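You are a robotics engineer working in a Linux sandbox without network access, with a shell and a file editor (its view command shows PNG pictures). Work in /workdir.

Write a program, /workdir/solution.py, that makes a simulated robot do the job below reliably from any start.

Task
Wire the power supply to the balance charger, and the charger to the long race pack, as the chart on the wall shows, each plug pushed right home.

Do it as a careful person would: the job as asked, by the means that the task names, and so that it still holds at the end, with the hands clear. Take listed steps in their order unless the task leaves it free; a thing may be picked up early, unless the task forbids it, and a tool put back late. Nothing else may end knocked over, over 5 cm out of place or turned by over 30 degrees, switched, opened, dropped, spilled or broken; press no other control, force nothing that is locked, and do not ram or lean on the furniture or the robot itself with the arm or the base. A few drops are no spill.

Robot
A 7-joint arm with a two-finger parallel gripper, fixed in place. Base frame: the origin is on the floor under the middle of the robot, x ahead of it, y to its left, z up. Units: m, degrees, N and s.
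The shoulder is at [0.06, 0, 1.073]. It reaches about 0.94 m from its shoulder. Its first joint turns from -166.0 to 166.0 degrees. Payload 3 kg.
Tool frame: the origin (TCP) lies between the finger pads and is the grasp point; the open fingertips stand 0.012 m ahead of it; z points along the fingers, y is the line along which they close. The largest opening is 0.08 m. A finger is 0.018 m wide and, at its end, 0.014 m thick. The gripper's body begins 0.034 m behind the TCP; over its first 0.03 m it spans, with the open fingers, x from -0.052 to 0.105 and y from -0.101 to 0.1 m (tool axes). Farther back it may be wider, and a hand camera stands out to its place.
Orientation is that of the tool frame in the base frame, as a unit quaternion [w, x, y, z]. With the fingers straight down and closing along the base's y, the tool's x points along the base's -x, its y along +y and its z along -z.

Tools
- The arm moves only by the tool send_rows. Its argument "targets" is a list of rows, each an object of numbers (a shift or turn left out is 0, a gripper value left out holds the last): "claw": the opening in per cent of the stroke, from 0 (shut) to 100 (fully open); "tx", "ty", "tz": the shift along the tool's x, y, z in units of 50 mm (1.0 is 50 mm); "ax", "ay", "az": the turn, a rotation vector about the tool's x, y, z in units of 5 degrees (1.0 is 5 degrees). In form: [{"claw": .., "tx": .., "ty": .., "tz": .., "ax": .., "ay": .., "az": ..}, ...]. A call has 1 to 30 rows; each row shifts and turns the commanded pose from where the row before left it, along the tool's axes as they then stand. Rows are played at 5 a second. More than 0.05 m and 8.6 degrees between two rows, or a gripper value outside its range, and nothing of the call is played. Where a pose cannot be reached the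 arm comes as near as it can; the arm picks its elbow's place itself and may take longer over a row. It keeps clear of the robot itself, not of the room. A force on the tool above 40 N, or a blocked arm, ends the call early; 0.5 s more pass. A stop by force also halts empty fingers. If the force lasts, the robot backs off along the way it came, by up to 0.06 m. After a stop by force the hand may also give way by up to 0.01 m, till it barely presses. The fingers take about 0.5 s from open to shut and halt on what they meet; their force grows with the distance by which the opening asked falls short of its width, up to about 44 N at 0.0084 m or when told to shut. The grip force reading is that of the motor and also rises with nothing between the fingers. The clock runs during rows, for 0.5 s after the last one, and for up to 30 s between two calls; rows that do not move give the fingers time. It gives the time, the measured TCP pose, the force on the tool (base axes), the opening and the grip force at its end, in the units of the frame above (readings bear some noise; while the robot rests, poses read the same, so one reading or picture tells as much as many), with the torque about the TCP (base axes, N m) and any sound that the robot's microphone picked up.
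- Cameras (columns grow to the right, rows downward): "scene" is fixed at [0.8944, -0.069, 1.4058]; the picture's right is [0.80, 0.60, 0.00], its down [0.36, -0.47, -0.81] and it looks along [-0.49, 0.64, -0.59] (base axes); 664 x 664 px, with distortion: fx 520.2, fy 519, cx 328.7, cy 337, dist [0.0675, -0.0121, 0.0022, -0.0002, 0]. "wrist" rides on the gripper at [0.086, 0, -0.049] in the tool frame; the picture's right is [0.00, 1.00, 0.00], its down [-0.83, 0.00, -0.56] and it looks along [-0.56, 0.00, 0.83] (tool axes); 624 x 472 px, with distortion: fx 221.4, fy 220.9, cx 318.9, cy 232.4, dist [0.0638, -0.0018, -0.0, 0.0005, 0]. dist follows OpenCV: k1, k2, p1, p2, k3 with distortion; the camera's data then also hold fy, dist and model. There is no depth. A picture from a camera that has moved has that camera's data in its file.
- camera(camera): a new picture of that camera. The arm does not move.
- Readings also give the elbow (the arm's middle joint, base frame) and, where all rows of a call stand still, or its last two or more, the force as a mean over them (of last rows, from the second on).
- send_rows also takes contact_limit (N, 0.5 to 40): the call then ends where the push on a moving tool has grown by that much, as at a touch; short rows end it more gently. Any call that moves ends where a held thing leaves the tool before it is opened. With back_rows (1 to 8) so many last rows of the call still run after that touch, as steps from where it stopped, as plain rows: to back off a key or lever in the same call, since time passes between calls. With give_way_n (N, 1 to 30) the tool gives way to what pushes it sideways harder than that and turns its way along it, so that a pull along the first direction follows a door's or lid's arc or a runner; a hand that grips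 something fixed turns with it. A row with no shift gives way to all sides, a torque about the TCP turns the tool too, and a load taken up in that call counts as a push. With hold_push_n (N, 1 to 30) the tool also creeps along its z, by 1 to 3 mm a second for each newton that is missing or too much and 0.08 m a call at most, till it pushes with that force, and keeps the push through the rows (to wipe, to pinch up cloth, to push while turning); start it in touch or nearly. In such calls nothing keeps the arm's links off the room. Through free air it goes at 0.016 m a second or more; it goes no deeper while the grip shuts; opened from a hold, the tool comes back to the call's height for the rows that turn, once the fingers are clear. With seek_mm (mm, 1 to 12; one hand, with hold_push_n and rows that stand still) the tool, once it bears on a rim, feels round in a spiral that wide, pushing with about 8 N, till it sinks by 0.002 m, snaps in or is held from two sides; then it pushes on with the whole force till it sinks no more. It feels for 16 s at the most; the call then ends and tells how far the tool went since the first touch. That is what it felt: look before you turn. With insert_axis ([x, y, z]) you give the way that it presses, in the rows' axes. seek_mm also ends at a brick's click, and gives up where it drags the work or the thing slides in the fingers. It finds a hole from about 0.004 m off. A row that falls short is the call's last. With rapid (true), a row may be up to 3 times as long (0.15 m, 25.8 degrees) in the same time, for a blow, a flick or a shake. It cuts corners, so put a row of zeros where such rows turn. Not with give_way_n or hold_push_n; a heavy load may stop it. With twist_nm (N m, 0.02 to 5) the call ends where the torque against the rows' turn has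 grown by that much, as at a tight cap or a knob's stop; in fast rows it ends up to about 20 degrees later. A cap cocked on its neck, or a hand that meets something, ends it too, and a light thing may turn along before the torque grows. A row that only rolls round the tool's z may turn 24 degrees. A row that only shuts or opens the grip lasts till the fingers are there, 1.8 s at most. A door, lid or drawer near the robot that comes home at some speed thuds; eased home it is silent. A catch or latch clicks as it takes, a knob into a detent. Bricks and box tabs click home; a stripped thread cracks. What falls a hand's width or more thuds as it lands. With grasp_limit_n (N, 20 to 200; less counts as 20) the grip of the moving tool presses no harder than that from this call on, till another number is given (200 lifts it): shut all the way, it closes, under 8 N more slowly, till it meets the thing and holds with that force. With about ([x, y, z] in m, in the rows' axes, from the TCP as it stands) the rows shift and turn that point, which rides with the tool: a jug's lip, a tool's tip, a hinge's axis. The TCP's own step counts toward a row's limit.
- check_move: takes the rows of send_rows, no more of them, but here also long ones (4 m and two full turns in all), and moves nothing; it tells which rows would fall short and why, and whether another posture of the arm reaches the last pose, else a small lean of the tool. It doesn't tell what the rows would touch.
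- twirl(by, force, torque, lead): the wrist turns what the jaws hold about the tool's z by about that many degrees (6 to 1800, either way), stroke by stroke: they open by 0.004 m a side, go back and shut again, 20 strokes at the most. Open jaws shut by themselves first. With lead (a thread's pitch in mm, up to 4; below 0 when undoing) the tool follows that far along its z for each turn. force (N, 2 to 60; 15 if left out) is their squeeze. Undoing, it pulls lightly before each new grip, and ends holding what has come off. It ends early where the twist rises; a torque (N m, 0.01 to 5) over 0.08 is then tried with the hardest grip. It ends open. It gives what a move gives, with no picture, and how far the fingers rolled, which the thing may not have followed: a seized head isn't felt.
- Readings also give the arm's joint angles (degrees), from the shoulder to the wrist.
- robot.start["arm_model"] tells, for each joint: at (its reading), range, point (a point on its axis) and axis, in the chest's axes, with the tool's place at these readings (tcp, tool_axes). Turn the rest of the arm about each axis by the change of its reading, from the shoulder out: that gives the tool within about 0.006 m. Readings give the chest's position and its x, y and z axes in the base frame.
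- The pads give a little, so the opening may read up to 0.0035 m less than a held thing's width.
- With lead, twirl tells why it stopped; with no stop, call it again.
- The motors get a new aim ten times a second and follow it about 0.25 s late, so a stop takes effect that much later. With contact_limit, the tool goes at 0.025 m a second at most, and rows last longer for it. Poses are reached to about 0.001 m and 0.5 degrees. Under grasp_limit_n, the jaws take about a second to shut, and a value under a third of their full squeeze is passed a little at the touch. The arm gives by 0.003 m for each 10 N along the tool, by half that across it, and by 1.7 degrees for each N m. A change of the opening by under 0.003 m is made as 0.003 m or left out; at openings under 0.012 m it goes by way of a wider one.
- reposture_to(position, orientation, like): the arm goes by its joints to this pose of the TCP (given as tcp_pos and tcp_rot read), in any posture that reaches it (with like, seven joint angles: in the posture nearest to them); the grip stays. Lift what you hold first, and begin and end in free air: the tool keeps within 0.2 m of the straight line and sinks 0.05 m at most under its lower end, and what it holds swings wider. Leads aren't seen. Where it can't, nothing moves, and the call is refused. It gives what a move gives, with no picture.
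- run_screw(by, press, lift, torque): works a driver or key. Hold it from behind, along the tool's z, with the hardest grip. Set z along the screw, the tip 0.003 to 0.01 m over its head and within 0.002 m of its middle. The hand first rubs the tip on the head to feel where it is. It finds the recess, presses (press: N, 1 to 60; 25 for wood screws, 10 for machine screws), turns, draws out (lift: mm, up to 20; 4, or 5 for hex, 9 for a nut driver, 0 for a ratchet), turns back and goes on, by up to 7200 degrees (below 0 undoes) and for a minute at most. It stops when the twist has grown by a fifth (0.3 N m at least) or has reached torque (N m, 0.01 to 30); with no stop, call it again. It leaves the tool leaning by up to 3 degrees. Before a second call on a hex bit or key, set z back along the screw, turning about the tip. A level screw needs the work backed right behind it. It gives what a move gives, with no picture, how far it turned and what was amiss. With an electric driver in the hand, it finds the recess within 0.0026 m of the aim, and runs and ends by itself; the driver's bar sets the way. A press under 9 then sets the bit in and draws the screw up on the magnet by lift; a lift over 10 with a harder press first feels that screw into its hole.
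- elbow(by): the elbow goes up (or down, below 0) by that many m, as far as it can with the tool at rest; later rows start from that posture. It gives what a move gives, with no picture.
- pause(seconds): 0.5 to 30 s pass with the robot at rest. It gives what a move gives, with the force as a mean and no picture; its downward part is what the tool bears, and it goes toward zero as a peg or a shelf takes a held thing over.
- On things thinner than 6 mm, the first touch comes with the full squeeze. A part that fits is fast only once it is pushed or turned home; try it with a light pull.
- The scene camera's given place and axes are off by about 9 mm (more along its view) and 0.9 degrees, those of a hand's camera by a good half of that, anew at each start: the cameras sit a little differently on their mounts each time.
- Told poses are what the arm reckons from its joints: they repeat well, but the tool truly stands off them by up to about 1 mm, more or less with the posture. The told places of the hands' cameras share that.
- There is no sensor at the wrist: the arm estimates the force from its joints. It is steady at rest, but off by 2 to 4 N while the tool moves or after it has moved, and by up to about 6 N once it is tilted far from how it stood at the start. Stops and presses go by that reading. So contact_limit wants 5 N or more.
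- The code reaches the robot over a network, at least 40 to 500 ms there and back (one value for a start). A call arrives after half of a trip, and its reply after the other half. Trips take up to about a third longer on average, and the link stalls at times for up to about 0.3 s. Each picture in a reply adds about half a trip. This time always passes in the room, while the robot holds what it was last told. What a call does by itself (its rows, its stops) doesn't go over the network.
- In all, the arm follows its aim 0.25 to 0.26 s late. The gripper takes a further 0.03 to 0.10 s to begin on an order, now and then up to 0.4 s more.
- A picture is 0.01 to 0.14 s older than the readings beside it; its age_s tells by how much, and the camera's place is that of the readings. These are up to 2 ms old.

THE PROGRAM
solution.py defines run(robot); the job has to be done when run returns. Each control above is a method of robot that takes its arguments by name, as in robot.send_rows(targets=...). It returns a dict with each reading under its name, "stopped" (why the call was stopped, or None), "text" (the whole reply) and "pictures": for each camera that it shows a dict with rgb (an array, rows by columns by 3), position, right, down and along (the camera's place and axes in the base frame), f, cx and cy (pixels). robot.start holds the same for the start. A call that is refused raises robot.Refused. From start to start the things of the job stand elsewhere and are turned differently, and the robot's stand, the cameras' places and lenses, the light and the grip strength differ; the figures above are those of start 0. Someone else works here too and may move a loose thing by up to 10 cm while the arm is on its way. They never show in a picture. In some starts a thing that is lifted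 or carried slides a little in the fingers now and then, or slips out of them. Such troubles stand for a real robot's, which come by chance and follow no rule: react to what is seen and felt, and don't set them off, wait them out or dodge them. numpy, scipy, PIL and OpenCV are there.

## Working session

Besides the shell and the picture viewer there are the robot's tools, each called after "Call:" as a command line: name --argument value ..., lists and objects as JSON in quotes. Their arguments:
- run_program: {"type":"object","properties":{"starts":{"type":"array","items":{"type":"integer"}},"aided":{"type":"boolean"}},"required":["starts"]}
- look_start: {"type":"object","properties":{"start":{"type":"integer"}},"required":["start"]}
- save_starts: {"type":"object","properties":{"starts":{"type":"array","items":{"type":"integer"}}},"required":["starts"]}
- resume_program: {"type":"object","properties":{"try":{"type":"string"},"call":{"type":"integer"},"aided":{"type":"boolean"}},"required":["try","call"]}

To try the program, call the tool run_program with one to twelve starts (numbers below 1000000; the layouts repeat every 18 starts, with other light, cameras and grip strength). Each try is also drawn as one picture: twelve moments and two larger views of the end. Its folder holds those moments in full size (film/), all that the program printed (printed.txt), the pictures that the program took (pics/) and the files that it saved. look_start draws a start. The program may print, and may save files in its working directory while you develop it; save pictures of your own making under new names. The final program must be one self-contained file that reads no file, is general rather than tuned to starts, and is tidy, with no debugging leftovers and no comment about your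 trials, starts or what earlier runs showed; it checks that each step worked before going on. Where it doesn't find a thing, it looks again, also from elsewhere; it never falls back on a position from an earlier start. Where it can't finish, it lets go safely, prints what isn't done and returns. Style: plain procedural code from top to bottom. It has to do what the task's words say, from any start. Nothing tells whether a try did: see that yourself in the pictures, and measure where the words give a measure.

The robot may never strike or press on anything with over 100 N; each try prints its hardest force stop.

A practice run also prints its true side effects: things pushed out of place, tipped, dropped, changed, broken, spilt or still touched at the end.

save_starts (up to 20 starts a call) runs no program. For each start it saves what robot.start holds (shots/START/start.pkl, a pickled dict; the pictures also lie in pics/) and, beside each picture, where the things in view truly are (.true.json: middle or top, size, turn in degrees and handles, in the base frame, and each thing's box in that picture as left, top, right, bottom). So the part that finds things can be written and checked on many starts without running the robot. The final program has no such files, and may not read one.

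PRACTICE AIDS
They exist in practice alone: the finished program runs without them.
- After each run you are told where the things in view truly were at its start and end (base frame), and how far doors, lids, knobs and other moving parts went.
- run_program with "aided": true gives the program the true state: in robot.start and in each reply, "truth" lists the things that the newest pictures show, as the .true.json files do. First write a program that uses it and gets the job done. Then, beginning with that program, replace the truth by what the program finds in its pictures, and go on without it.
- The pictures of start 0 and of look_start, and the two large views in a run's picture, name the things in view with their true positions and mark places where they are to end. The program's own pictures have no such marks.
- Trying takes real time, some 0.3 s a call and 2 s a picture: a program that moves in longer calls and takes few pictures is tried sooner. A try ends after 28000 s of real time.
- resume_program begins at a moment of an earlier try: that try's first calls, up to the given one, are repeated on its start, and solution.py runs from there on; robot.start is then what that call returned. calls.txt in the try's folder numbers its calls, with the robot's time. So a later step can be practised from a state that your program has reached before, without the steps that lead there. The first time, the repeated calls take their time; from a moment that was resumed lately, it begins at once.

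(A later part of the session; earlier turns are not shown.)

```bash
cd /workdir && cat src/d_plan.py
```

```text
# ---------------------------------------------------------------- room for the hand

def soft_obstacles(leads, own, index, skip):
    """Spheres (x, y, z, radius) along all leads, but for the points of the own line that skip names."""
    spheres = []
    for lead in leads:
        line = lead_line(lead, index)
        radius = np.full(len(line), 0.002)
        radius[:5] = radius[-5:] = 0.006
        line = np.column_stack([line, radius])
        line = np.stack([line[:-1], (line[:-1] + line[1:]) / 2], 1)
        spheres.append((np.delete(line, skip, 0) if lead is own else line).reshape(-1, 4))
        spheres += [np.column_stack([plug_points(end.pose, [5, 1000 * PIN_LENGTH[lead.colour]], [0]), [0.002] * 2])
                    for n, end in enumerate(lead.ends) if not end.socket and (lead is not own or n != index)]
    return np.vstack(spheres)


def soft_room(spheres, places, yaws, openings, ahead=0.0):
    """Room between leads and what comes down on them: the fingers, the camera and a strip ahead."""
    dx, dy, dz = np.moveaxis(spheres[:, :3] - places[:, None], -1, 0)
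    cos, sin = np.cos(yaws)[:, None], np.sin(yaws)[:, None]
    along, across = dx * cos + dy * sin, dy * cos - dx * sin
    raised = ramp(dz, -0.005, 0.02)
    gaps = rectangle_gap(along, across, -0.008 - 0.007 * raised, 0.011, openings[:, None] / 2 + 0.014)
    gaps = np.minimum(gaps, rectangle_gap(along, across, 0, ahead, 0.002))
    gaps = np.minimum(gaps, np.maximum(rectangle_gap(along, across, -0.115, -0.03, 0.022), 0.03 - dz))
    return np.maximum(gaps - spheres[:, 3], -0.013 - dz - spheres[:, 3]).min(1)


def rigid_room(job, places, yaws, tilt=TILT):
    """Room between the hand and the housings, the seated plugs and what stands beside the bench."""
    boxes = [(front, 0.2, right, left, height) for front, right, left, height in device_boxes(job)]
    boxes.append((-0.4, 0.2, -1.0, BENCH_RIGHT_END, 0.11))
    for socket in job.seated:
        x, y, z = seated_pose(job, socket)[:3]
        boxes.append((x - 0.032, x, y - 0.007, y + 0.007, z + PLUG_AXIS))
    hand = np.array([(x, y, -0.034) for x in np.linspace(-0.034, 0.034, 7) for y in np.linspace(-0.104, 0.104, 13)]
                    + [(x, y, z) for x, z in ((-0.052, -0.042), (0.06, -0.03), (0.085, -0.03), (0.106, -0.03))
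                       for y in (-0.022, 0, 0.022)]
                    + [(x, side * y, z) for x in (-0.01, 0.01) for side in (-1, 1)
                       for y, z in ((0.01, 0.012), (0.025, 0.012), (0.036, -0.022))]) @ hand_axes(0, tilt).T
    cos, sin = np.cos(yaws)[:, None], np.sin(yaws)[:, None]
    x, y = places[:, :1] + hand[:, 0] * cos - hand[:, 1] * sin, places[:, 1:2] + hand[:, 0] * sin + hand[:, 1] * cos
    z = places[:, 2:] + hand[:, 2]
    return np.min([np.maximum(rectangle_gap(x, y - (right + left) / 2, near, far, (left - right) / 2), z - top).min(1)
                   for near, far, right, left, top in boxes], axis=0)


def wrist_turn(job, places, yaws):
    """How far out the wrist has to be for these places and yaws, and how far it has to turn to the right."""
    wrists = from_shoulder(job, places - WRIST_LENGTH * pointing(yaws, 0 * yaws + TILT - np.pi / 2))
    return np.linalg.norm(wrists, axis=-1), np.arctan2(wrists[..., 1], wrists[..., 0]) - wrap(yaws)


def arm_reaches(job, places, yaws):
    """Whether the places are neither too near nor too far for the arm, and its last joint can give these yaws."""
    reach, turn = wrist_turn(job, places, yaws)
    return (reach > WRIST_REACH[0]) & (reach < WRIST_REACH[1]) \
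        & (turn < np.radians(105)) & (abs(wrap(yaws)) < np.radians(150))


def visits(job, places):
    """How often the fingers were sent to each of these places since a plug last went in."""
    return sum((np.linalg.norm(places - place, axis=-1) < 0.01 for place in job.visited), np.zeros(len(places)))


def hold_room(job, spheres, places, yaws, openings, ahead=0.0):
    """The room that each way to take hold leaves; well below 0 if the arm cannot give it, or has tried it twice."""
    room = np.minimum(soft_room(spheres, places, yaws, openings, ahead) - 0.0015, rigid_room(job, places, yaws) - 0.003)
    return np.where(arm_reaches(job, places, yaws) & (visits(job, places) < 2), room, -0.03)


def opening_for(width, skew):
    return 0.006 + width / np.cos(skew) + 0.018 * abs(np.tan(skew))


def best_grip(job, spheres, colour, pose):
    """The best grip on a plug for pushing it in. Its room is below 0 if none will do.

    The fingers may come down askew: they turn the plug as they shut.
    """
    depth, skew = (grid.ravel() for grid in np.meshgrid((0.018, 0.0205, 0.023), np.radians(range(-30, 31, 5))))
    places = pose[:3] - depth[:, None] * pointing(pose[3], pose[4])
    places[:, 2] = GRIP_HEIGHT + np.where(places[:, 2] > PLUG_AXIS + 0.005, places[:, 2] - PLUG_AXIS, 0)
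    yaws, openings = wrap(pose[3] + skew), opening_for(0.012, skew)
    room = hold_room(job, spheres, places, yaws, openings, depth[:, None] + PIN_LENGTH[colour] + 0.002)
    room = np.where(abs(pose[4]) < np.radians(12), room, -0.03)
    best = (np.minimum(room, 0.008) - 0.006 * abs(skew) - 0.3 * (depth - 0.018) + (room > 0)).argmax()
    return SimpleNamespace(place=places[best], yaw=yaws[best], opening=openings[best], depth=depth[best],
                           room=room[best])


def plan_grip(job, leads, lead, index):
    return best_grip(job, soft_obstacles(leads, lead, index, slice(0, 9)), lead.colour, lead.ends[index].pose)


def plan_pinch(job, leads, lead, node):
    """The best way to pinch the lead at this node, for a drag. Its room is below 0 if none will do.

    In a narrow place the fingers come down off centre, with one of them close beside the cable.
    """
    if node in GRIP_NODES:
        index, at, width, asides = GRIP_NODES.index(node), 2, 0.012, 0
    else:
        index, at, width, asides = 0, 5 + round((node - 2) / (NODES - 5) * (len(lead.cable) - 1)), 0.006, (0, -1, 1)
    line = lead_line(lead, index)
    tangent = line[at - 1] - line[at + 1]
    skew, flip, aside = (grid.ravel() for grid in np.meshgrid(np.radians([0, -15, 15, -30, 30]), (0, np.pi), asides))
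    yaws, openings = wrap(np.arctan2(tangent[1], tangent[0]) + skew + flip), opening_for(width, skew)
    places = np.append(line[at, :2], max(GRIP_HEIGHT - 0.001, line[at, 2] + 0.005)) \
        + 0.003 * aside[:, None] * pointing(yaws + np.pi / 2, 0 * yaws)
    spheres = soft_obstacles(leads, lead, index, slice(max(at - 4, 0), max(at + 4, 9)))
    room = np.minimum(hold_room(job, spheres, places, yaws, openings), np.where(aside, 0.001, 1))
    room = np.where((places[:, 0] > 0.01 - BENCH_DEPTH) & (places[:, 2] < 0.02), room, -0.03)
    best = (np.minimum(room, 0.008) - 0.006 * abs(skew) - 0.001 * abs(yaws) + (room > 0)).argmax()
    return SimpleNamespace(node=node, place=places[best], yaw=yaws[best], opening=openings[best], room=room[best])


# ---------------------------------------------------------------- foreseeing how the leads will lie

def lead_nodes(lead):
    """The lead in the plan as evenly spaced nodes from nose to nose, three of them on each plug."""
    first, last = (plug_points(end.pose, [0, -18, -36], [0]) for end in lead.ends)
    return np.vstack([first, respaced(lead.cable, NODES - 4)[1:-1], last[::-1]])[:, :2]


def slide(lead, nodes, node, shifts, turns):
    """How the lead slides when it is held at one node, which is shifted and turned: its nodes by step and way.

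    Each step is the least movement, against friction and stiffness, that keeps the lead's length.
    """
    links, bends = np.diff(np.eye(NODES), axis=0), np.diff(np.eye(NODES), 2, axis=0)
    friction, stiffness = np.ones(NODES), np.full(NODES - 2, 800.0)
    friction[:3], friction[-3:] = (1e5 if end.socket else (8, 150, 8) for end in lead.ends)
    friction[node], stiffness[[0, -1]] = 1e6, 2e4
    chord = links[node - 1] + links[node]
    drag = np.kron(np.diag(friction) + bends.T * stiffness @ bends + 2e4 * np.outer(chord, chord), np.eye(2))
    lengths = np.linalg.norm(np.diff(nodes, axis=0), axis=1)
    states = [np.repeat(nodes[None], len(shifts), 0)]
    for _ in range(SLIDE_STEPS):
        swing = turns[:, None] * (chord @ states[-1])[:, ::-1] * (-1, 1)
        drive = (1e6 * np.kron(np.eye(NODES)[node], shifts) + 2e4 * np.kron(chord, swing)) / SLIDE_STEPS
        runs = np.diff(states[-1], axis=1)
        now = np.linalg.norm(runs, axis=2)
        stretch = (links[:, :, None] * (runs / now[..., None])[:, :, None]).reshape(len(shifts), NODES - 1, -1)
        load = drive + 2e4 * ((lengths - now)[:, None] @ stretch)[:, 0]
        motion = np.linalg.solve(drag + 2e4 * stretch.transpose(0, 2, 1) @ stretch, load[..., None])
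        states.append(states[-1] + motion.reshape(-1, NODES, 2))
    return np.array(states[1:])


def carried(lead, nodes, index, noses):
    """The lead's nodes once this plug is brought to each of the places, pointing at the sockets."""
    nose, grip = (nodes[::-1] if index else nodes)[:2]
    turns = np.full(len(noses), -np.arctan2(*(nose - grip)[::-1]))
    return slide(lead, nodes, GRIP_NODES[index], noses - (0.018, 0) - grip, turns)[-1]


def loose_plugs(lead, nodes):
    """For each loose plug of the lead: its grip point, its pin's tip and the nodes from its end on."""
    return [(own[..., 1, :], 1.8 * own[..., 0, :] - 0.8 * own[..., 1, :], own)
            for end, own in zip(lead.ends, (nodes, nodes[..., ::-1, :])) if not end.socket]


def loop_depth(job, link, grip, tip):
    """How far a plug intrudes on the place that the lead of this link takes up once it is in."""
    left, right = (seated_pose(job, socket)[1] for socket in link)
    span = left - right
    gaps = [rectangle_gap(point[..., 0], point[..., 1] - (left + right) / 2, 0.4 * span - 0.155, 1, span / 2 - 0.06)
            for point in (grip, tip)]
    return np.maximum(0.088 - gaps[0], 0.064 - gaps[1])


def gap_to(lead, points):
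    """The distance in the plan from each point to the lead; infinite beyond 0.05."""
    return cKDTree(respaced(lead_line(lead)[:, :2], 110)).query(points, distance_upper_bound=0.05)[0]


def mess(job, leads, order, lead, nodes):
    """How much this lead would hinder the work, in each of the shapes that nodes gives.

    order holds the open leads by their turn; what hinders the first of them counts most.
    """
    turn = {each.link: n for n, each in enumerate(order)}
    weight = {each.link: 1.0 if each is order[0] else 0.4 for each in leads}
    others = [other for other in leads if other is not lead]
    earlier = [other for other in others if turn.get(other.link, -1) < turn[lead.link]]
    middle = np.mean([seated_pose(job, socket)[1] for socket in lead.link])
    line = respaced(nodes, 3 * NODES)
    near, far = np.triu_indices(NODES, 6)
    total = ramp(np.linalg.norm(nodes[..., near, :] - nodes[..., far, :], axis=-1).min(-1), 0.045, 0.01)
    for grip, tip, own in loose_plugs(lead, nodes):
        yaw = np.arctan2(tip[..., 1] - grip[..., 1], tip[..., 0] - grip[..., 0])
        twist = np.maximum(abs(yaw), wrist_turn(job, grip @ np.eye(2, 3), yaw)[1])
        swing = np.clip(abs(yaw) - 0.3, 0, np.pi / 2)
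        gaps = [np.linalg.norm(own[..., 5:, :] - grip[..., None, :], axis=-1).min(-1)]
        gaps += [np.minimum(gap_to(other, grip), gap_to(other, tip) + 0.02) for other in others]
        total += weight[lead.link] * (ramp(np.min(gaps, axis=0), 0.04, 0.022) + 0.15 * abs(yaw) + ramp(twist, 1.6, 2.4)
                                      + ramp(grip[..., 0] + 0.104 * np.sin(swing) + 0.04 * np.cos(swing), -0.04, 0))
        total += abs(grip[..., 1] - middle) + 40 * abs(grip - np.clip(grip, *PLUG_AREA)).sum(-1)
        for other in earlier:
            depth = loop_depth(job, other.link, grip, tip)
            total += weight[other.link] * (0.6 * ramp(depth, -0.012, 0.008) + 6 * np.maximum(depth, 0))
    for other in others:
        for grip, _, _ in loose_plugs(other, lead_nodes(other)):
            total += weight[other.link] * ramp(np.linalg.norm(line - grip, axis=-1).min(-1), 0.04, 0.022)
        goes_first = 0 <= turn.get(other.link, -1) < turn[lead.link]
        if other.link in lead.hooked:
            harm = 0.1
        elif other.link in lead.under:
            harm = 0.2 if goes_first else weight[lead.link]
        else:
            harm = weight[other.link] if goes_first else 0.2
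        contact = ramp(gap_to(other, line), 0.012, 0.004)
        total += harm * (contact.max(-1) + 0.03 * contact.sum(-1))
    return total


# ---------------------------------------------------------------- choosing the next move

def plug_moves(job, leads, lead):
    """The plugs of this lead that can be gripped, with their sockets; first the one that leaves the other most room.

    The other plug has none if it is left on the wrong side of the first, for the lead would then curl.
    """
    nodes = lead_nodes(lead)
    runs = np.diff(nodes, axis=0)
    first = lead.ends[0].socket or lead.link[int(wrap(np.diff(np.arctan2(runs[:, 1], runs[:, 0]))).sum() < 0)]
    moves = []
    for index, socket in enumerate(lead.link if first == lead.link[0] else lead.link[::-1]):
        grip = None if lead.ends[index].socket else plan_grip(job, leads, lead, index)
        if grip is None or grip.room <= 0:
            continue
        after = carried(lead, nodes, index, seated_pose(job, socket)[None, :2])[0]
        leaves = 0.05
        if not lead.ends[1 - index].socket:
            own = after if index else after[::-1]
            spheres = np.vstack([soft_obstacles([other for other in leads if other is not lead], None, 0, None),
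                                 np.column_stack([respaced(own[4:], 50), np.full((50, 2), 0.003)])])
            pose = np.r_[own[0], PLUG_AXIS, np.arctan2(*(own[0] - own[2])[::-1]), 0]
            beside = (own[1, 1] - seated_pose(job, socket)[1]) * (1 if socket == lead.link[1] else -1)
            leaves = min(best_grip(job, spheres, lead.colour, pose).room, beside / 2)
        moves.append(SimpleNamespace(lead=lead, index=index, socket=socket, grip=grip, after=after, leaves=leaves))
    return sorted(moves, key=lambda each: -min(each.leaves, 0.02) - min(each.grip.room, 0.004))


def is_ready(job, leads, lead):
    """Whether this lead can go in now without fouling another, or its own second plug."""
    plugs = [plug for other in leads if other is not lead for plug in loose_plugs(other, lead_nodes(other))]
    return bool(lead.moves and lead.moves[0].leaves > 0.002 and lead.under <= lead.hooked
                and all(loop_depth(job, lead.link, grip, tip) < 0.005 for grip, tip, _ in plugs))


def work_order(job, leads):
    """The open leads, stage by stage, in the order in which they hinder each other least; a begun one first."""
    stages = [[lead for lead in leads if lead.link in stage and not job.seated >= set(lead.link)] for stage in STAGES]
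    stages = [stage for stage in stages if stage]
    if not stages:
        return []
    for lead in leads:
        lead.moves = plug_moves(job, leads, lead) if any(lead is due for due in stages[0]) else []

    def hindrance(order):
        return 20 * job.seated.isdisjoint(order[0].link) - 2 * is_ready(job, leads, order[0]) \
            + sum(mess(job, leads, order, lead, lead_nodes(lead)) for lead in order)

    return min((list(first) + list(then) for first in permutations(stages[0])
                for then in permutations(sum(stages[1:], []))), key=hindrance)


def shove_to_edge(lead, others, retreat, states):
    """How far past their area each drag may sweep the plugs of other leads, towards the bench's edge.

    retreat is the hand's way back in each step. What lies on the lead rides along for half of it.
    """
    lines, worst = respaced(states, 2 * NODES)[..., None, :], 0 * retreat
    for other in others:
        for grip, tip, own in loose_plugs(other, lead_nodes(other)):
            touches = np.linalg.norm(lines - np.vstack([tip, own[:3]]), axis=-1).min((-2, -1)) < 0.01
            swept = np.maximum(np.maximum.accumulate(touches), 0.5 * (other.link in lead.under))
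            worst = np.maximum(worst, np.cumsum(swept * retreat, axis=0) - max(grip[0] - PLUG_AREA[0, 0] + 0.01, 0))
    return worst


def drag_risks(job, leads, lead, pinch, goals, yaws, states):
    """What speaks against each drag, by step and way: running into something, a taut cable, or a lead swept off."""
    places, yaws = goals.reshape(-1, 3), yaws.ravel()
    others = [other for other in leads if other is not lead]
    room = soft_room(soft_obstacles(others, None, 0, None), places + DRAG_LIFT * UP, yaws, 0 * yaws + 0.008)
    fine = (rigid_room(job, places, yaws) > 0.003) & arm_reaches(job, places, yaws) \
        & (places[:, :2] > WORK_AREA[0]).all(1) & (places[:, :2] < WORK_AREA[1]).all(1)
    if lead.ends[0].socket:
        held = min(pinch.node, NODES - 3)
        spans = [np.linalg.norm(own[..., held, :] - own[..., 2, :], axis=-1) for own in (states, lead_nodes(lead))]
        fine &= spans[0].ravel() < max(0.78 * 0.018 * (held - 2), spans[1])
    risks = np.where(fine, ramp(room, 0, -0.006), 100).reshape(goals.shape[:2])
    for (grip, _, own), (start, _, _) in zip(loose_plugs(lead, states), loose_plugs(lead, lead_nodes(lead))):
        moved = ramp(np.linalg.norm(grip - start, axis=-1), 0.005, 0.015)
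        lifted = np.linalg.norm(start - pinch.place[:2]) < 0.01
        for other in others:
            meeting = ramp(gap_to(other, own[..., :3, :]).min(-1), 0.014, 0.008)
            risks += (1.0 if other.link in lead.under else 0.1 if lifted else 0.5) * moved * meeting
    retreat = np.maximum(-np.diff(goals[..., 0], axis=0, prepend=pinch.place[0]), 0)
    return np.maximum.accumulate(risks) + 0.3 * len(lead.under) + 80 * shove_to_edge(lead, others, retreat, states)


def plan_drag(job, leads, order, least_gain, urgent=False):
    """The pinch and drag, on any open lead, that promises to lessen the mess most; or None.

    A begun lead whose other plug can be gripped is left as it lies.
    An urgent drag has to shift a plug of the lead that is due, even if the fingers brush another cable.
    """
    lengths, angles, turns = np.array(DRAG_WAYS).T
    angles, turns = np.radians([angles, turns])
    shifts = lengths[:, None] * pointing(angles, 0 * angles)
    share = np.arange(1, SLIDE_STEPS + 1)[:, None] / SLIDE_STEPS
    best = None
    for lead in order[:1] if urgent else order:
        if lead.ends[0].socket and lead.moves:
            continue
        nodes = lead_nodes(lead)
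        before = mess(job, leads, order, lead, nodes)
        stuck = [node for index, node in enumerate(GRIP_NODES) if lead is order[0] and not lead.ends[index].socket
                 and all(each.index != index or each.leaves < 0.002 for each in lead.moves)]
        for node in (GRIP_NODES[0], *range(3, NODES - 3), GRIP_NODES[1])[7 * bool(lead.ends[0].socket):]:
            pinch = plan_pinch(job, leads, lead, node)
            if pinch.room <= (-0.004 if urgent else 0):
                continue
            goals, yaws = pinch.place + share[..., None] * shifts, pinch.yaw + share * turns
            states = slide(lead, nodes, node, shifts[:, :2], turns)
            freed = ramp(np.linalg.norm(states - nodes, axis=-1)[..., stuck], 0.01, 0.04).sum(-1)
            effort = 0.15 * share + 0.15 * (turns != 0) + 10 * (share * lengths < 0.024) \
                + 75 * max(0.004 - pinch.room, 0) + drag_risks(job, leads, lead, pinch, goals, yaws, states)
            gains = before - mess(job, leads, order, lead, states) + (3 if urgent else 0.3) * freed - effort
            choice = np.unravel_index(gains.argmax(), gains.shape)
            if gains[choice] > (best.gain if best else least_gain):
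                best = SimpleNamespace(lead=lead, pinch=pinch, goal=goals[choice], yaw=yaws[choice], gain=gains[choice])
    return best


def choose_drag(job, leads, order):
    """The drag that it is better or necessary to make before the next plug; or None."""
    if not order[0].moves and job.drags < 16:
        return plan_drag(job, leads, order, 0.2) or plan_drag(job, leads, order, 0.2, urgent=True) \
            or plan_drag(job, leads, order, -5)
    return plan_drag(job, leads, order, 0.2) if job.drags < 4 and not is_ready(job, leads, order[0]) else None


def free_spot(job, leads, order, due):
    """Where before its socket the plug in the hand can best be laid down: a place for the tool."""
    x, y = np.meshgrid(np.arange(-0.16, -0.05, 0.02), seated_pose(job, due.socket)[1] + np.arange(-0.1, 0.11, 0.02))
    noses = np.column_stack([x.ravel(), y.ravel()])
    yaws = np.zeros(len(noses))
    places = np.column_stack([noses - (due.grip.depth, 0), yaws + GRIP_HEIGHT])
    spheres = soft_obstacles([other for other in leads if other is not due.lead], None, 0, None)
    room = np.minimum(soft_room(spheres, places, yaws, yaws + 0.018, 0.033), rigid_room(job, places, yaws))
    span = np.linalg.norm(noses - due.after[-1 if due.index == 0 else 0], axis=1)
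    cost = mess(job, leads, order, due.lead, carried(due.lead, due.after, due.index, noses)) \
        + 3 * ramp(room, 0.006, -0.004) + 30 * np.maximum(span - 0.27, 0) - 2 * noses[:, 0]
    return places[cost.argmin()]
```

```bash
cd /workdir && cat src/e_act.py; cat src/x_dev.py; sh my/mk.sh dev
```

```text
# ---------------------------------------------------------------- looking at the work in hand

def lies_as_mapped(job, leads):
    """Whether the leads under the hand, and above all their plugs, still lie where the map has them."""
    view = hand_view(job)
    scores = colour_scores(view, 101)
    visible = np.float32(1 - view.hidden)
    for lead in leads:
        score = scores[..., COLOURS.index(lead.colour)]
        line = lead_line(lead)
        checks = [(line[(line[:, 0] < -0.045) & (line[:, 0] > -BENCH_DEPTH)], 13)]
        checks += [(plug_points(end.pose, np.linspace(-22, -3, 6), [-4, 4]), 3) for end in lead.ends
                   if np.linalg.norm(end.pose[:2] - job.aim[0][:2]) < 0.03]
        for points, slack in (check for check in checks if len(check[0])):
            pixels = project(view, points)[None]
            seen = (sample(visible, pixels)[0] > 0.99) & (np.linalg.norm(points - view.position, axis=1) < 0.22)
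            hits = sample(ndimage.maximum_filter(score, slack), pixels)[0][seen]
            if len(hits) >= 8 and np.mean(hits > 0.25) < 0.4:
                return False
    return True


def plug_edges(colour, roll):
    """The edges of a six-sided plug that show from behind and above: pairs of points (ahead of the nose, left, up)."""
    def ring(ahead, radius, degrees):
        angles = np.radians(degrees)
        return np.column_stack([ahead + 0 * angles, radius * np.cos(angles), radius * np.sin(angles)])

    def sides(points, lowest):
        return [edge for edge in zip(points[:-1], points[1:]) if edge[0][2] + edge[1][2] > 2 * lowest]

    corners, half = np.arange(-60, 241, 60) + roll, np.arange(0, 181, 45)
    nose, rear = ring(-2, 6, corners), ring(-28.5, 6, corners)
    boot, tail = ring(-30, 4.05, half), ring(-40.2, 2.5, half)
    edges = 2 * sides(nose, 2.5) + sides(rear, -3) + sides(boot, 0) + sides(tail, 0)
    edges += [(boot[0], tail[0]), (boot[-1], tail[-1])] + [edge for edge in zip(nose, rear) if edge[0][2] > 4]
    if colour != "white":
        edges += sides(ring(12, 2, np.arange(0, 181, 60)), 0)
    return np.array(edges) / 1000


def plug_in_hand(job, views, colour, depth):
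    """The pitch of the held plug and how far its axis runs under the tool point.

    The views show it before different backgrounds, with the hand turned as it is now.
    """
    images = [np.log(view.rgb + np.float32(10)) for view in views]
    slopes = [[cv2.Sobel(image, -1, *order) / 8 for order in ((1, 0), (0, 1))] for image in images]
    left, under, pitch = (grid.reshape(-1, 1, 1) for grid in np.meshgrid(
        np.arange(-1.5, 1.6, 0.5) / 1000, np.arange(2, 16, 0.5) / 1000, np.radians(np.arange(0, 26, 1.5))))
    fits = []
    for roll in (0, 15, 30, -15):
        ahead, across, up = np.moveaxis(plug_edges(colour, roll) + (depth + 0.0015, 0, 0), -1, 0)
        points = np.stack([ahead * np.cos(pitch) - up * np.sin(pitch), across + left,
                           ahead * np.sin(pitch) + up * np.cos(pitch) - under], -1)
        pixels = project(views[-1], tool_pose(job)[0] + points)
        edge = pixels[:, :, 1] - pixels[:, :, 0]
        unit = edge / np.linalg.norm(edge, axis=-1, keepdims=True)
        matches = []
        for pair in slopes:
            gx, gy = (np.array([sample(slope, pixels[:, :, 0] + share * edge) for share in (0.2, 0.5, 0.8)])
                      for slope in pair)
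            square = np.linalg.norm((gx * unit[..., 1:] - gy * unit[..., :1]).mean(0), axis=-1)
            askew = np.linalg.norm(gx * unit[..., :1] + gy * unit[..., 1:], axis=-1).mean(0)
            matches.append(square / (square + 4 * askew + 0.015))
        score = (0.6 * np.mean(matches, 0) + 0.4 * np.min(matches, 0)).mean(1) \
            - (4 * abs(under - 0.0085) + 0.086 * pitch).ravel()
        fits.append((score.max(), pitch.ravel()[score.argmax()], under.ravel()[score.argmax()]))
    return max(fits)[1:]


# ---------------------------------------------------------------- handling

def rise(job):
    """Lift the empty hand clear; if a cable holds it, go down again, open wider and give way to the pull."""
    start = job.aim[0]
    for _ in range(6):
        move(job, np.append(job.aim[0][:2], max(start[2], CLEAR_HEIGHT)), contact_limit=8)
        if job.aim[0][2] > (CLEAR_HEIGHT - 0.005 if job.reading["stopped"] else 0.04):
            return
        pull = job.reading["force"] @ job.frame[1]
        x, y, _ = job.aim[0] + 0.015 * heading(np.arctan2(pull[1], pull[0]))
        move(job, (min(x, max(start[0], -0.06)), y, start[2] + 0.015), contact_limit=10, opening=0.03)
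    raise GiveUp("a cable holds the hand")


def let_go(job, opening):
    set_opening(job, opening)
    rise(job)


def leave_socket(job):
    """Let go of a seated plug and draw the fingers back from the housing before they rise."""
    set_opening(job, 0.018)
    move(job, job.aim[0] - (0.005, 0, 0))
    rise(job)


def holds_plug(job):
    return 0.0085 < job.reading["grip_width"] < 0.0128


def come_down(job, place):
    """Lower the fingers gently to this place. False if something is in their way."""
    if move(job, place + 0.02 * UP, contact_limit=10) and move(job, place + 0.003 * UP, step=0.0025, contact_limit=10):
        move(job, place + job.aim[0] - tool_pose(job)[0], step=0.0008, contact_limit=10)
    return tool_pose(job)[0][2] < place[2] + 0.0018


def take(job, leads, grip):
    """Come down on a lead and shut the fingers on it. False if it isn't there or something is in the way."""
    mapped_twice = visits(job, grip.place[None])[0] > 0
    job.visited.append(grip.place)
    if not move(job, np.append(grip.place[:2], CLEAR_HEIGHT), hand_axes(grip.yaw), opening=grip.opening):
        return False
    if not lies_as_mapped(job, leads) and not mapped_twice:
        return False
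    if not come_down(job, grip.place):
        rise(job)
        return False
    set_opening(job, 0)
    return True


def lay_down(job, place):
    """Put what the fingers hold on the bench at this place."""
    if job.reading["grip_width"] > 0.0005:
        axes = hand_axes(0)
        if travel(job, [(np.append(job.aim[0][:2], CARRY_HEIGHT), job.aim[1]),
                        (np.append(place[:2], CARRY_HEIGHT), axes)], contact_limit=10):
            come_down(job, place + 0.002 * UP)
    let_go(job, 0.018)


def hand_fits(job, mouth, depth, under, tilt):
    """Whether the hand stays clear of the housings with the plug home."""
    return rigid_room(job, (mouth + (-depth - 0.003, 0, under))[None], np.zeros(1), tilt)[0] > -0.001


def press(job, rows, **options):
    """Play rows while pushing towards the socket. True if the plug snaps in."""
    snaps = job.snaps
    send(job, rows + [dict(tx=0.0)] * 3, hold_push_n=28, insert_axis=job.aim[1][0].tolist(), **options)
    job.aim = tool_pose(job)
    return job.snaps > snaps


def push_home(job, mouth, depth, pin, pitch, under):
    """Hold the plug level before the socket, feel for the hole and push until it snaps in; or draw it back."""
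    tilt = TILT - pitch
    ready, axes = mouth + (-depth - pin - 0.006, 0, under), hand_axes(0, tilt)
    if not hand_fits(job, mouth, depth, under, tilt) or not move(job, ready, axes, step=0.004, contact_limit=10):
        return False
    move(job, 2 * ready - tool_pose(job)[0])
    if press(job, [], seek_mm=5):
        return True
    if "sank" in str(job.reading["stopped"]):
        way = -1 if np.arcsin(job.aim[1][0, 2]) > tilt + np.radians(1) else 1
        for _ in range(3):
            place, turned = job.aim
            if not holds_plug(job) or not hand_fits(job, mouth, depth, place[2] - mouth[2] + 0.001,
                                                    np.arcsin(turned[0, 2]) - way * np.radians(2)):
                break
            if press(job, [dict(ay=0.4 * way)], about=((mouth - place) @ turned).tolist()):
                return True
    for _ in range(2):
        if move(job, np.append(ready[0] - 0.004, job.aim[0][1:]), step=0.003):
            break
    return False


def plug_in(job, leads, order, due):
    """Take a plug, carry it over the other leads and push it into its socket. True if it snapped home."""
    grip, pin, mouth = due.grip, PIN_LENGTH[due.lead.colour], seated_pose(job, due.socket)[:3]
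    if not take(job, leads, grip):
        return False
    if not holds_plug(job):
        let_go(job, grip.opening)
        return False
    as_taken = tool_pose(job)[0][2] - grip.place[2] + GRIP_HEIGHT - PLUG_AXIS
    (x, y, _), axes = grip.place, hand_axes(0)
    way = [(np.array([x, y, CARRY_HEIGHT]), job.aim[1]), (np.array([min(x, -0.06), y, CARRY_HEIGHT]), job.aim[1]),
           (np.array([-0.06, mouth[1], CARRY_HEIGHT]), axes)]
    views = []
    for leg in (way, [(mouth + (-grip.depth - pin - 0.01, 0, as_taken), axes)]):
        if not (travel(job, leg, contact_limit=10) and holds_plug(job)):
            lay_down(job, free_spot(job, leads, order, due))
            return False
        views.append(hand_view(job))
    pitch, under = plug_in_hand(job, views, due.lead.colour, grip.depth)
    if pitch < np.radians(4):
        holds = [(0.0, (under + as_taken) / 2), (np.radians(5), under)]
    else:
        holds = [(pitch, under), (0.0, as_taken)] if pitch < np.radians(11) else []
    for hold in holds:
        if holds_plug(job) and push_home(job, mouth, grip.depth, pin, *hold):
            job.seated.add(due.socket)
            leave_socket(job)
            return True
    lay_down(job, free_spot(job, leads, order, due))
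    return False


def feel_for_plug(job, socket):
    """Find out by touch whether a plug still sits in this socket, and if so press it home once more."""
    place = seated_pose(job, socket)[:3] + (-0.02, 0, GRIP_HEIGHT - PLUG_AXIS)
    job.felt.add(socket)
    move(job, np.append(place[:2], CLEAR_HEIGHT), hand_axes(0), opening=0.018)
    if come_down(job, place):
        set_opening(job, 0)
        if holds_plug(job):
            press(job, [])
        else:
            job.seated.discard(socket)
    leave_socket(job)


def drag_lead(job, leads, drag):
    """Pinch a lead and draw it over the bench; if something holds it back, slacken it before letting go."""
    if take(job, leads, drag.pinch):
        if job.reading["grip_width"] > 0.0004:
            lifted, axes = drag.pinch.place + DRAG_LIFT * UP, hand_axes(drag.yaw)
            way = [(lifted, job.aim[1]), (drag.goal + DRAG_LIFT * UP, axes), (drag.goal + 0.004 * UP, axes)]
            if not travel(job, way, contact_limit=8):
                back = lifted - job.aim[0]
                move(job, job.aim[0] + back * 0.02 / max(np.linalg.norm(back), 0.02), contact_limit=8)
        let_go(job, max(0.012, job.reading["grip_width"] + 0.007))


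def advance(job, leads, order):
    """Put in the plug that is due, unless a lead has to be dragged first."""
    drag = choose_drag(job, leads, order)
    if drag:
        job.drags += 1
        drag_lead(job, leads, drag)
    elif not order[0].moves:
        raise GiveUp(f"a {order[0].colour} plug lies where the hand cannot get at it")
    elif plug_in(job, leads, order, order[0].moves[0]):
        job.drags, job.visited = 0, []


def stand_clear(job):
    """Set down whatever the fingers hold, and lift the hand."""
    try:
        job.aim = tool_pose(job)
        if job.seated or job.visited:
            if 0.0005 < job.reading["grip_width"] < 0.0115:
                lay_down(job, np.array([min(job.aim[0][0], -0.1), job.aim[0][1], GRIP_HEIGHT]))
            let_go(job, 0.03)
    except (GiveUp, job.robot.Refused) as problem:
        print(f"The hand is not clear: {problem}.")


def run(robot):
    """Survey the bench, then map the leads and make one move at a time until all plugs are home."""
    job = SimpleNamespace(robot=robot, reading=robot.start, frame=(np.zeros(3), np.eye(3)), mount=np.zeros(6), faces={},
                          seated=set(), felt=set(), snaps=0, popped=False, drags=0, visited=[])
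    job.aim = tool_pose(job)
    try:
        survey(job)
        for _ in range(60):
            leads = map_leads(job)
            order = work_order(job, leads)
            if not order:
                move(job, *camera_pose(job, PARKING_PLACE, 0, np.radians(-15)))
                print("All five leads are plugged in as the chart shows.")
                return
            advance(job, leads, order)
        raise GiveUp("too many attempts failed")
    except (GiveUp, robot.Refused) as problem:
        stand_clear(job)
        empty = [" ".join(socket) for link in LINKS for socket in link if socket not in job.seated]
        print(f"Not finished: {problem}. Sockets without a plug: {', '.join(empty) or 'none, but this is unchecked'}.")


# ---- development logging
import pickle, time, traceback
_LOG = []
PLUG_COUNT = {"red": 4, "black": 4, "white": 2}
_F = []
def _p(*a):
    if not _F: _F.append(open('dev.txt', 'w'))
    print(*a, file=_F[0], flush=True)
def _mm(v): return ','.join('%.0f' % x for x in np.array(v) * [1000, 1000, 1000, 57.3, 57.3][:len(v)])
def _nm(l): return l.colour[0] + str(LINKS.index(l.link))
def _st(job):
    r = job.reading; p, R = tool_pose(job)
    return 't%d p%s tilt%.1f w%.1f F%s j%.0f,%.0f %s' % (r['time_s'], _mm(p), np.degrees(np.arcsin(R[0, 2])), 1000 * r['grip_width'], _mm(np.array(r['force']) @ job.frame[1] / 1000), *r['joint angles'][4:6], (r['stopped'] or '')[11:45] + 'SHORT' * ('out of reach' in r['text']))
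def _wrap(name, after):
    f = globals()[name]
    def g(*a, **k):
        r = f(*a, **k)
        after(r, *a, **k)
        return r
    globals()[name] = g
_B = []
def _store(rgb):
    import tempfile
    if not _B: _B.append(tempfile.TemporaryFile())
    b = cv2.imencode('.png', rgb)[1].tobytes(); at = _B[0].tell(); _B[0].write(b); return at, len(b)
def _load():
    for e in _LOG:
        at, n = e['view'].rgb; _B[0].seek(at); e['view'].rgb = np.frombuffer(_B[0].read(n), np.uint8)
_STEP = [0, 'survey']
_JOB = []
_SUM = []
def take_picture(job, camera='wrist'):
    _JOB[:] = [job]
    rep = listen(job, job.robot.camera(camera=camera)); view = as_view(rep['pictures'][camera])
    o, A = job.frame; view.position, view.axes = (view.position - o) @ A, A.T @ view.axes
    T = []
    for t in rep.get('truth') or []:
        if 'plug' in t['name']:
            T.append((t['name'].split()[0], (np.array(t['centre']) - o) @ A, wrap(np.radians(t['yaw'] + 90) - np.arctan2(A[1, 0], A[0, 0])), t['tilt']))
    v = remounted(view, job.mount)
    _LOG.append(dict(tag='%d%s' % tuple(_STEP), view=SimpleNamespace(**{**vars(v), 'rgb': _store(v.rgb)}), truth=T, tool=tool_pose(job), w=job.reading['grip_width'], seated=set(job.seated), t=job.reading['time_s']))
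    job.truth = T
    return view
_map = map_leads
def map_leads(job):
    _STEP[:] = _STEP[0] + 1, 'map'; t0 = time.time(); s0 = set(job.seated)
    leads = _map(job); _STEP[1] = 'act'
    _LOG[-1]['leads'] = leads; _LOG[-1]['visited'] = list(job.visited)
    _p('MAP', _STEP[0], 't%d' % job.reading['time_s'], 'real%.0f' % (time.time() - t0), ' '.join('%s:%.0f%s' % (_nm(l), l.cost, ''.join('<%d' % LINKS.index(k) for k in l.under)) for l in leads), 'min%.2f' % min(e.score for l in leads for e in l.ends), 'LOST %s' % (s0 - job.seated) if s0 - job.seated else '')
    return leads
def _heard(r, job, reply):
    h = [l for l in reply['text'].split('\n') if l.startswith('heard') and l != 'heard: snap']
    if h: _p('    ', h, _st(job)); _SUM.append('<%s>' % h[0][7:])
def _ev(s, *a): _SUM.append(s); _p(' ', s, *a)
_wrap('listen', _heard)
_wrap('survey', lambda r, job: _p('survey', job.frame[0].round(4), round(np.degrees(np.arctan2(job.frame[1][1, 0], job.frame[1][0, 0])), 2), _mm(job.mount[:3]), [_mm(f) for f in job.faces.values()]))
_wrap('find_leads', lambda r, job, v, c: len(r) * 2 < PLUG_COUNT[c] and _ev('MISSING' + c[0]))
_wrap('work_order', lambda r, job, leads: r and _p('  order', ' '.join(map(_nm, r)), 'ready', is_ready(job, leads, r[0]), ['%s room%.0f leaves%.0f skew%.0f' % (_mm(m.lead.ends[m.index].pose), m.grip.room * 1000, m.leaves * 1000, np.degrees(wrap(m.grip.yaw - m.lead.ends[m.index].pose[3]))) for m in r[0].moves]))
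def _dl(r, job, leads, d):
    [e for e in _LOG if 'leads' in e][-1]['drag'] = d
    d.after = slide(d.lead, lead_nodes(d.lead), d.pinch.node, (d.goal - d.pinch.place)[None, :2], np.array([d.yaw - d.pinch.yaw]))[-1, 0]
    _ev(('d' if d.yaw == d.pinch.yaw else 't') + _nm(d.lead), 'n%d at' % d.pinch.node, _mm(np.r_[d.pinch.place, d.pinch.yaw]), 'to', _mm(np.r_[d.goal, d.yaw]), 'room%.1f gain%.1f' % (d.pinch.room * 1000, d.gain))
_wrap('drag_lead', _dl)
_ut = untwist
def untwist(job):
    r = job.reading; s = _st(job); _ut(job)
    if job.reading is not r: _ev('UNTWIST', s, '->', _st(job))
_wrap('lies_as_mapped', lambda r, *a: r or _ev('MOVED'))
_wrap('feel_for_plug', lambda r, job, s: _ev('FELT', s, s in job.seated))
_wrap('take', lambda r, job, leads, g: (r or _SUM.append('NOTAKE'), _p('  take', r, 'dz%.1f' % (1000 * (tool_pose(job)[0][2] - g.place[2])), _st(job))))
_wrap('send', lambda r, job, rows, **k: not r and 'hold_push_n' not in k and _p('    stop', _st(job)))
_wrap('press', lambda r, job, rows, **k: (r or _SUM.append('-'), _p('    press', r, _st(job))))
_wrap('lay_down', lambda r, job, p: _ev('LAY', _mm(p)))
def _ih(r, job, views, colour, depth):
    p = tool_pose(job)[0]; e = ''
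    if job.truth:
        t = min(job.truth, key=lambda t: np.linalg.norm(t[1] - p)); e = 'true pitch%d d%s' % (t[3] - 90, _mm(t[1] - p))
    _p('  inhand %.1f %.1f' % (np.degrees(r[0]), r[1] * 1000), 'w%.1f' % (job.reading['grip_width'] * 1000), e)
_wrap('plug_in_hand', _ih)
_wrap('plug_in', lambda r, job, leads, order, m: _ev(_nm(m.lead).upper() + ('' if r else 'x'), m.socket))
_run = run
def run(robot):
    t0 = time.time()
    try:
        _run(robot)
    except Exception:
        _p(traceback.format_exc()); raise
    finally:
        if _JOB:
            job = _JOB[0]; _p('END', len(job.seated), 'real%.0f' % (time.time() - t0), ' '.join(_SUM))
            _load(); pickle.dump((job.faces, job.mount, job.frame, _LOG), open('log.pkl', 'wb'))
```

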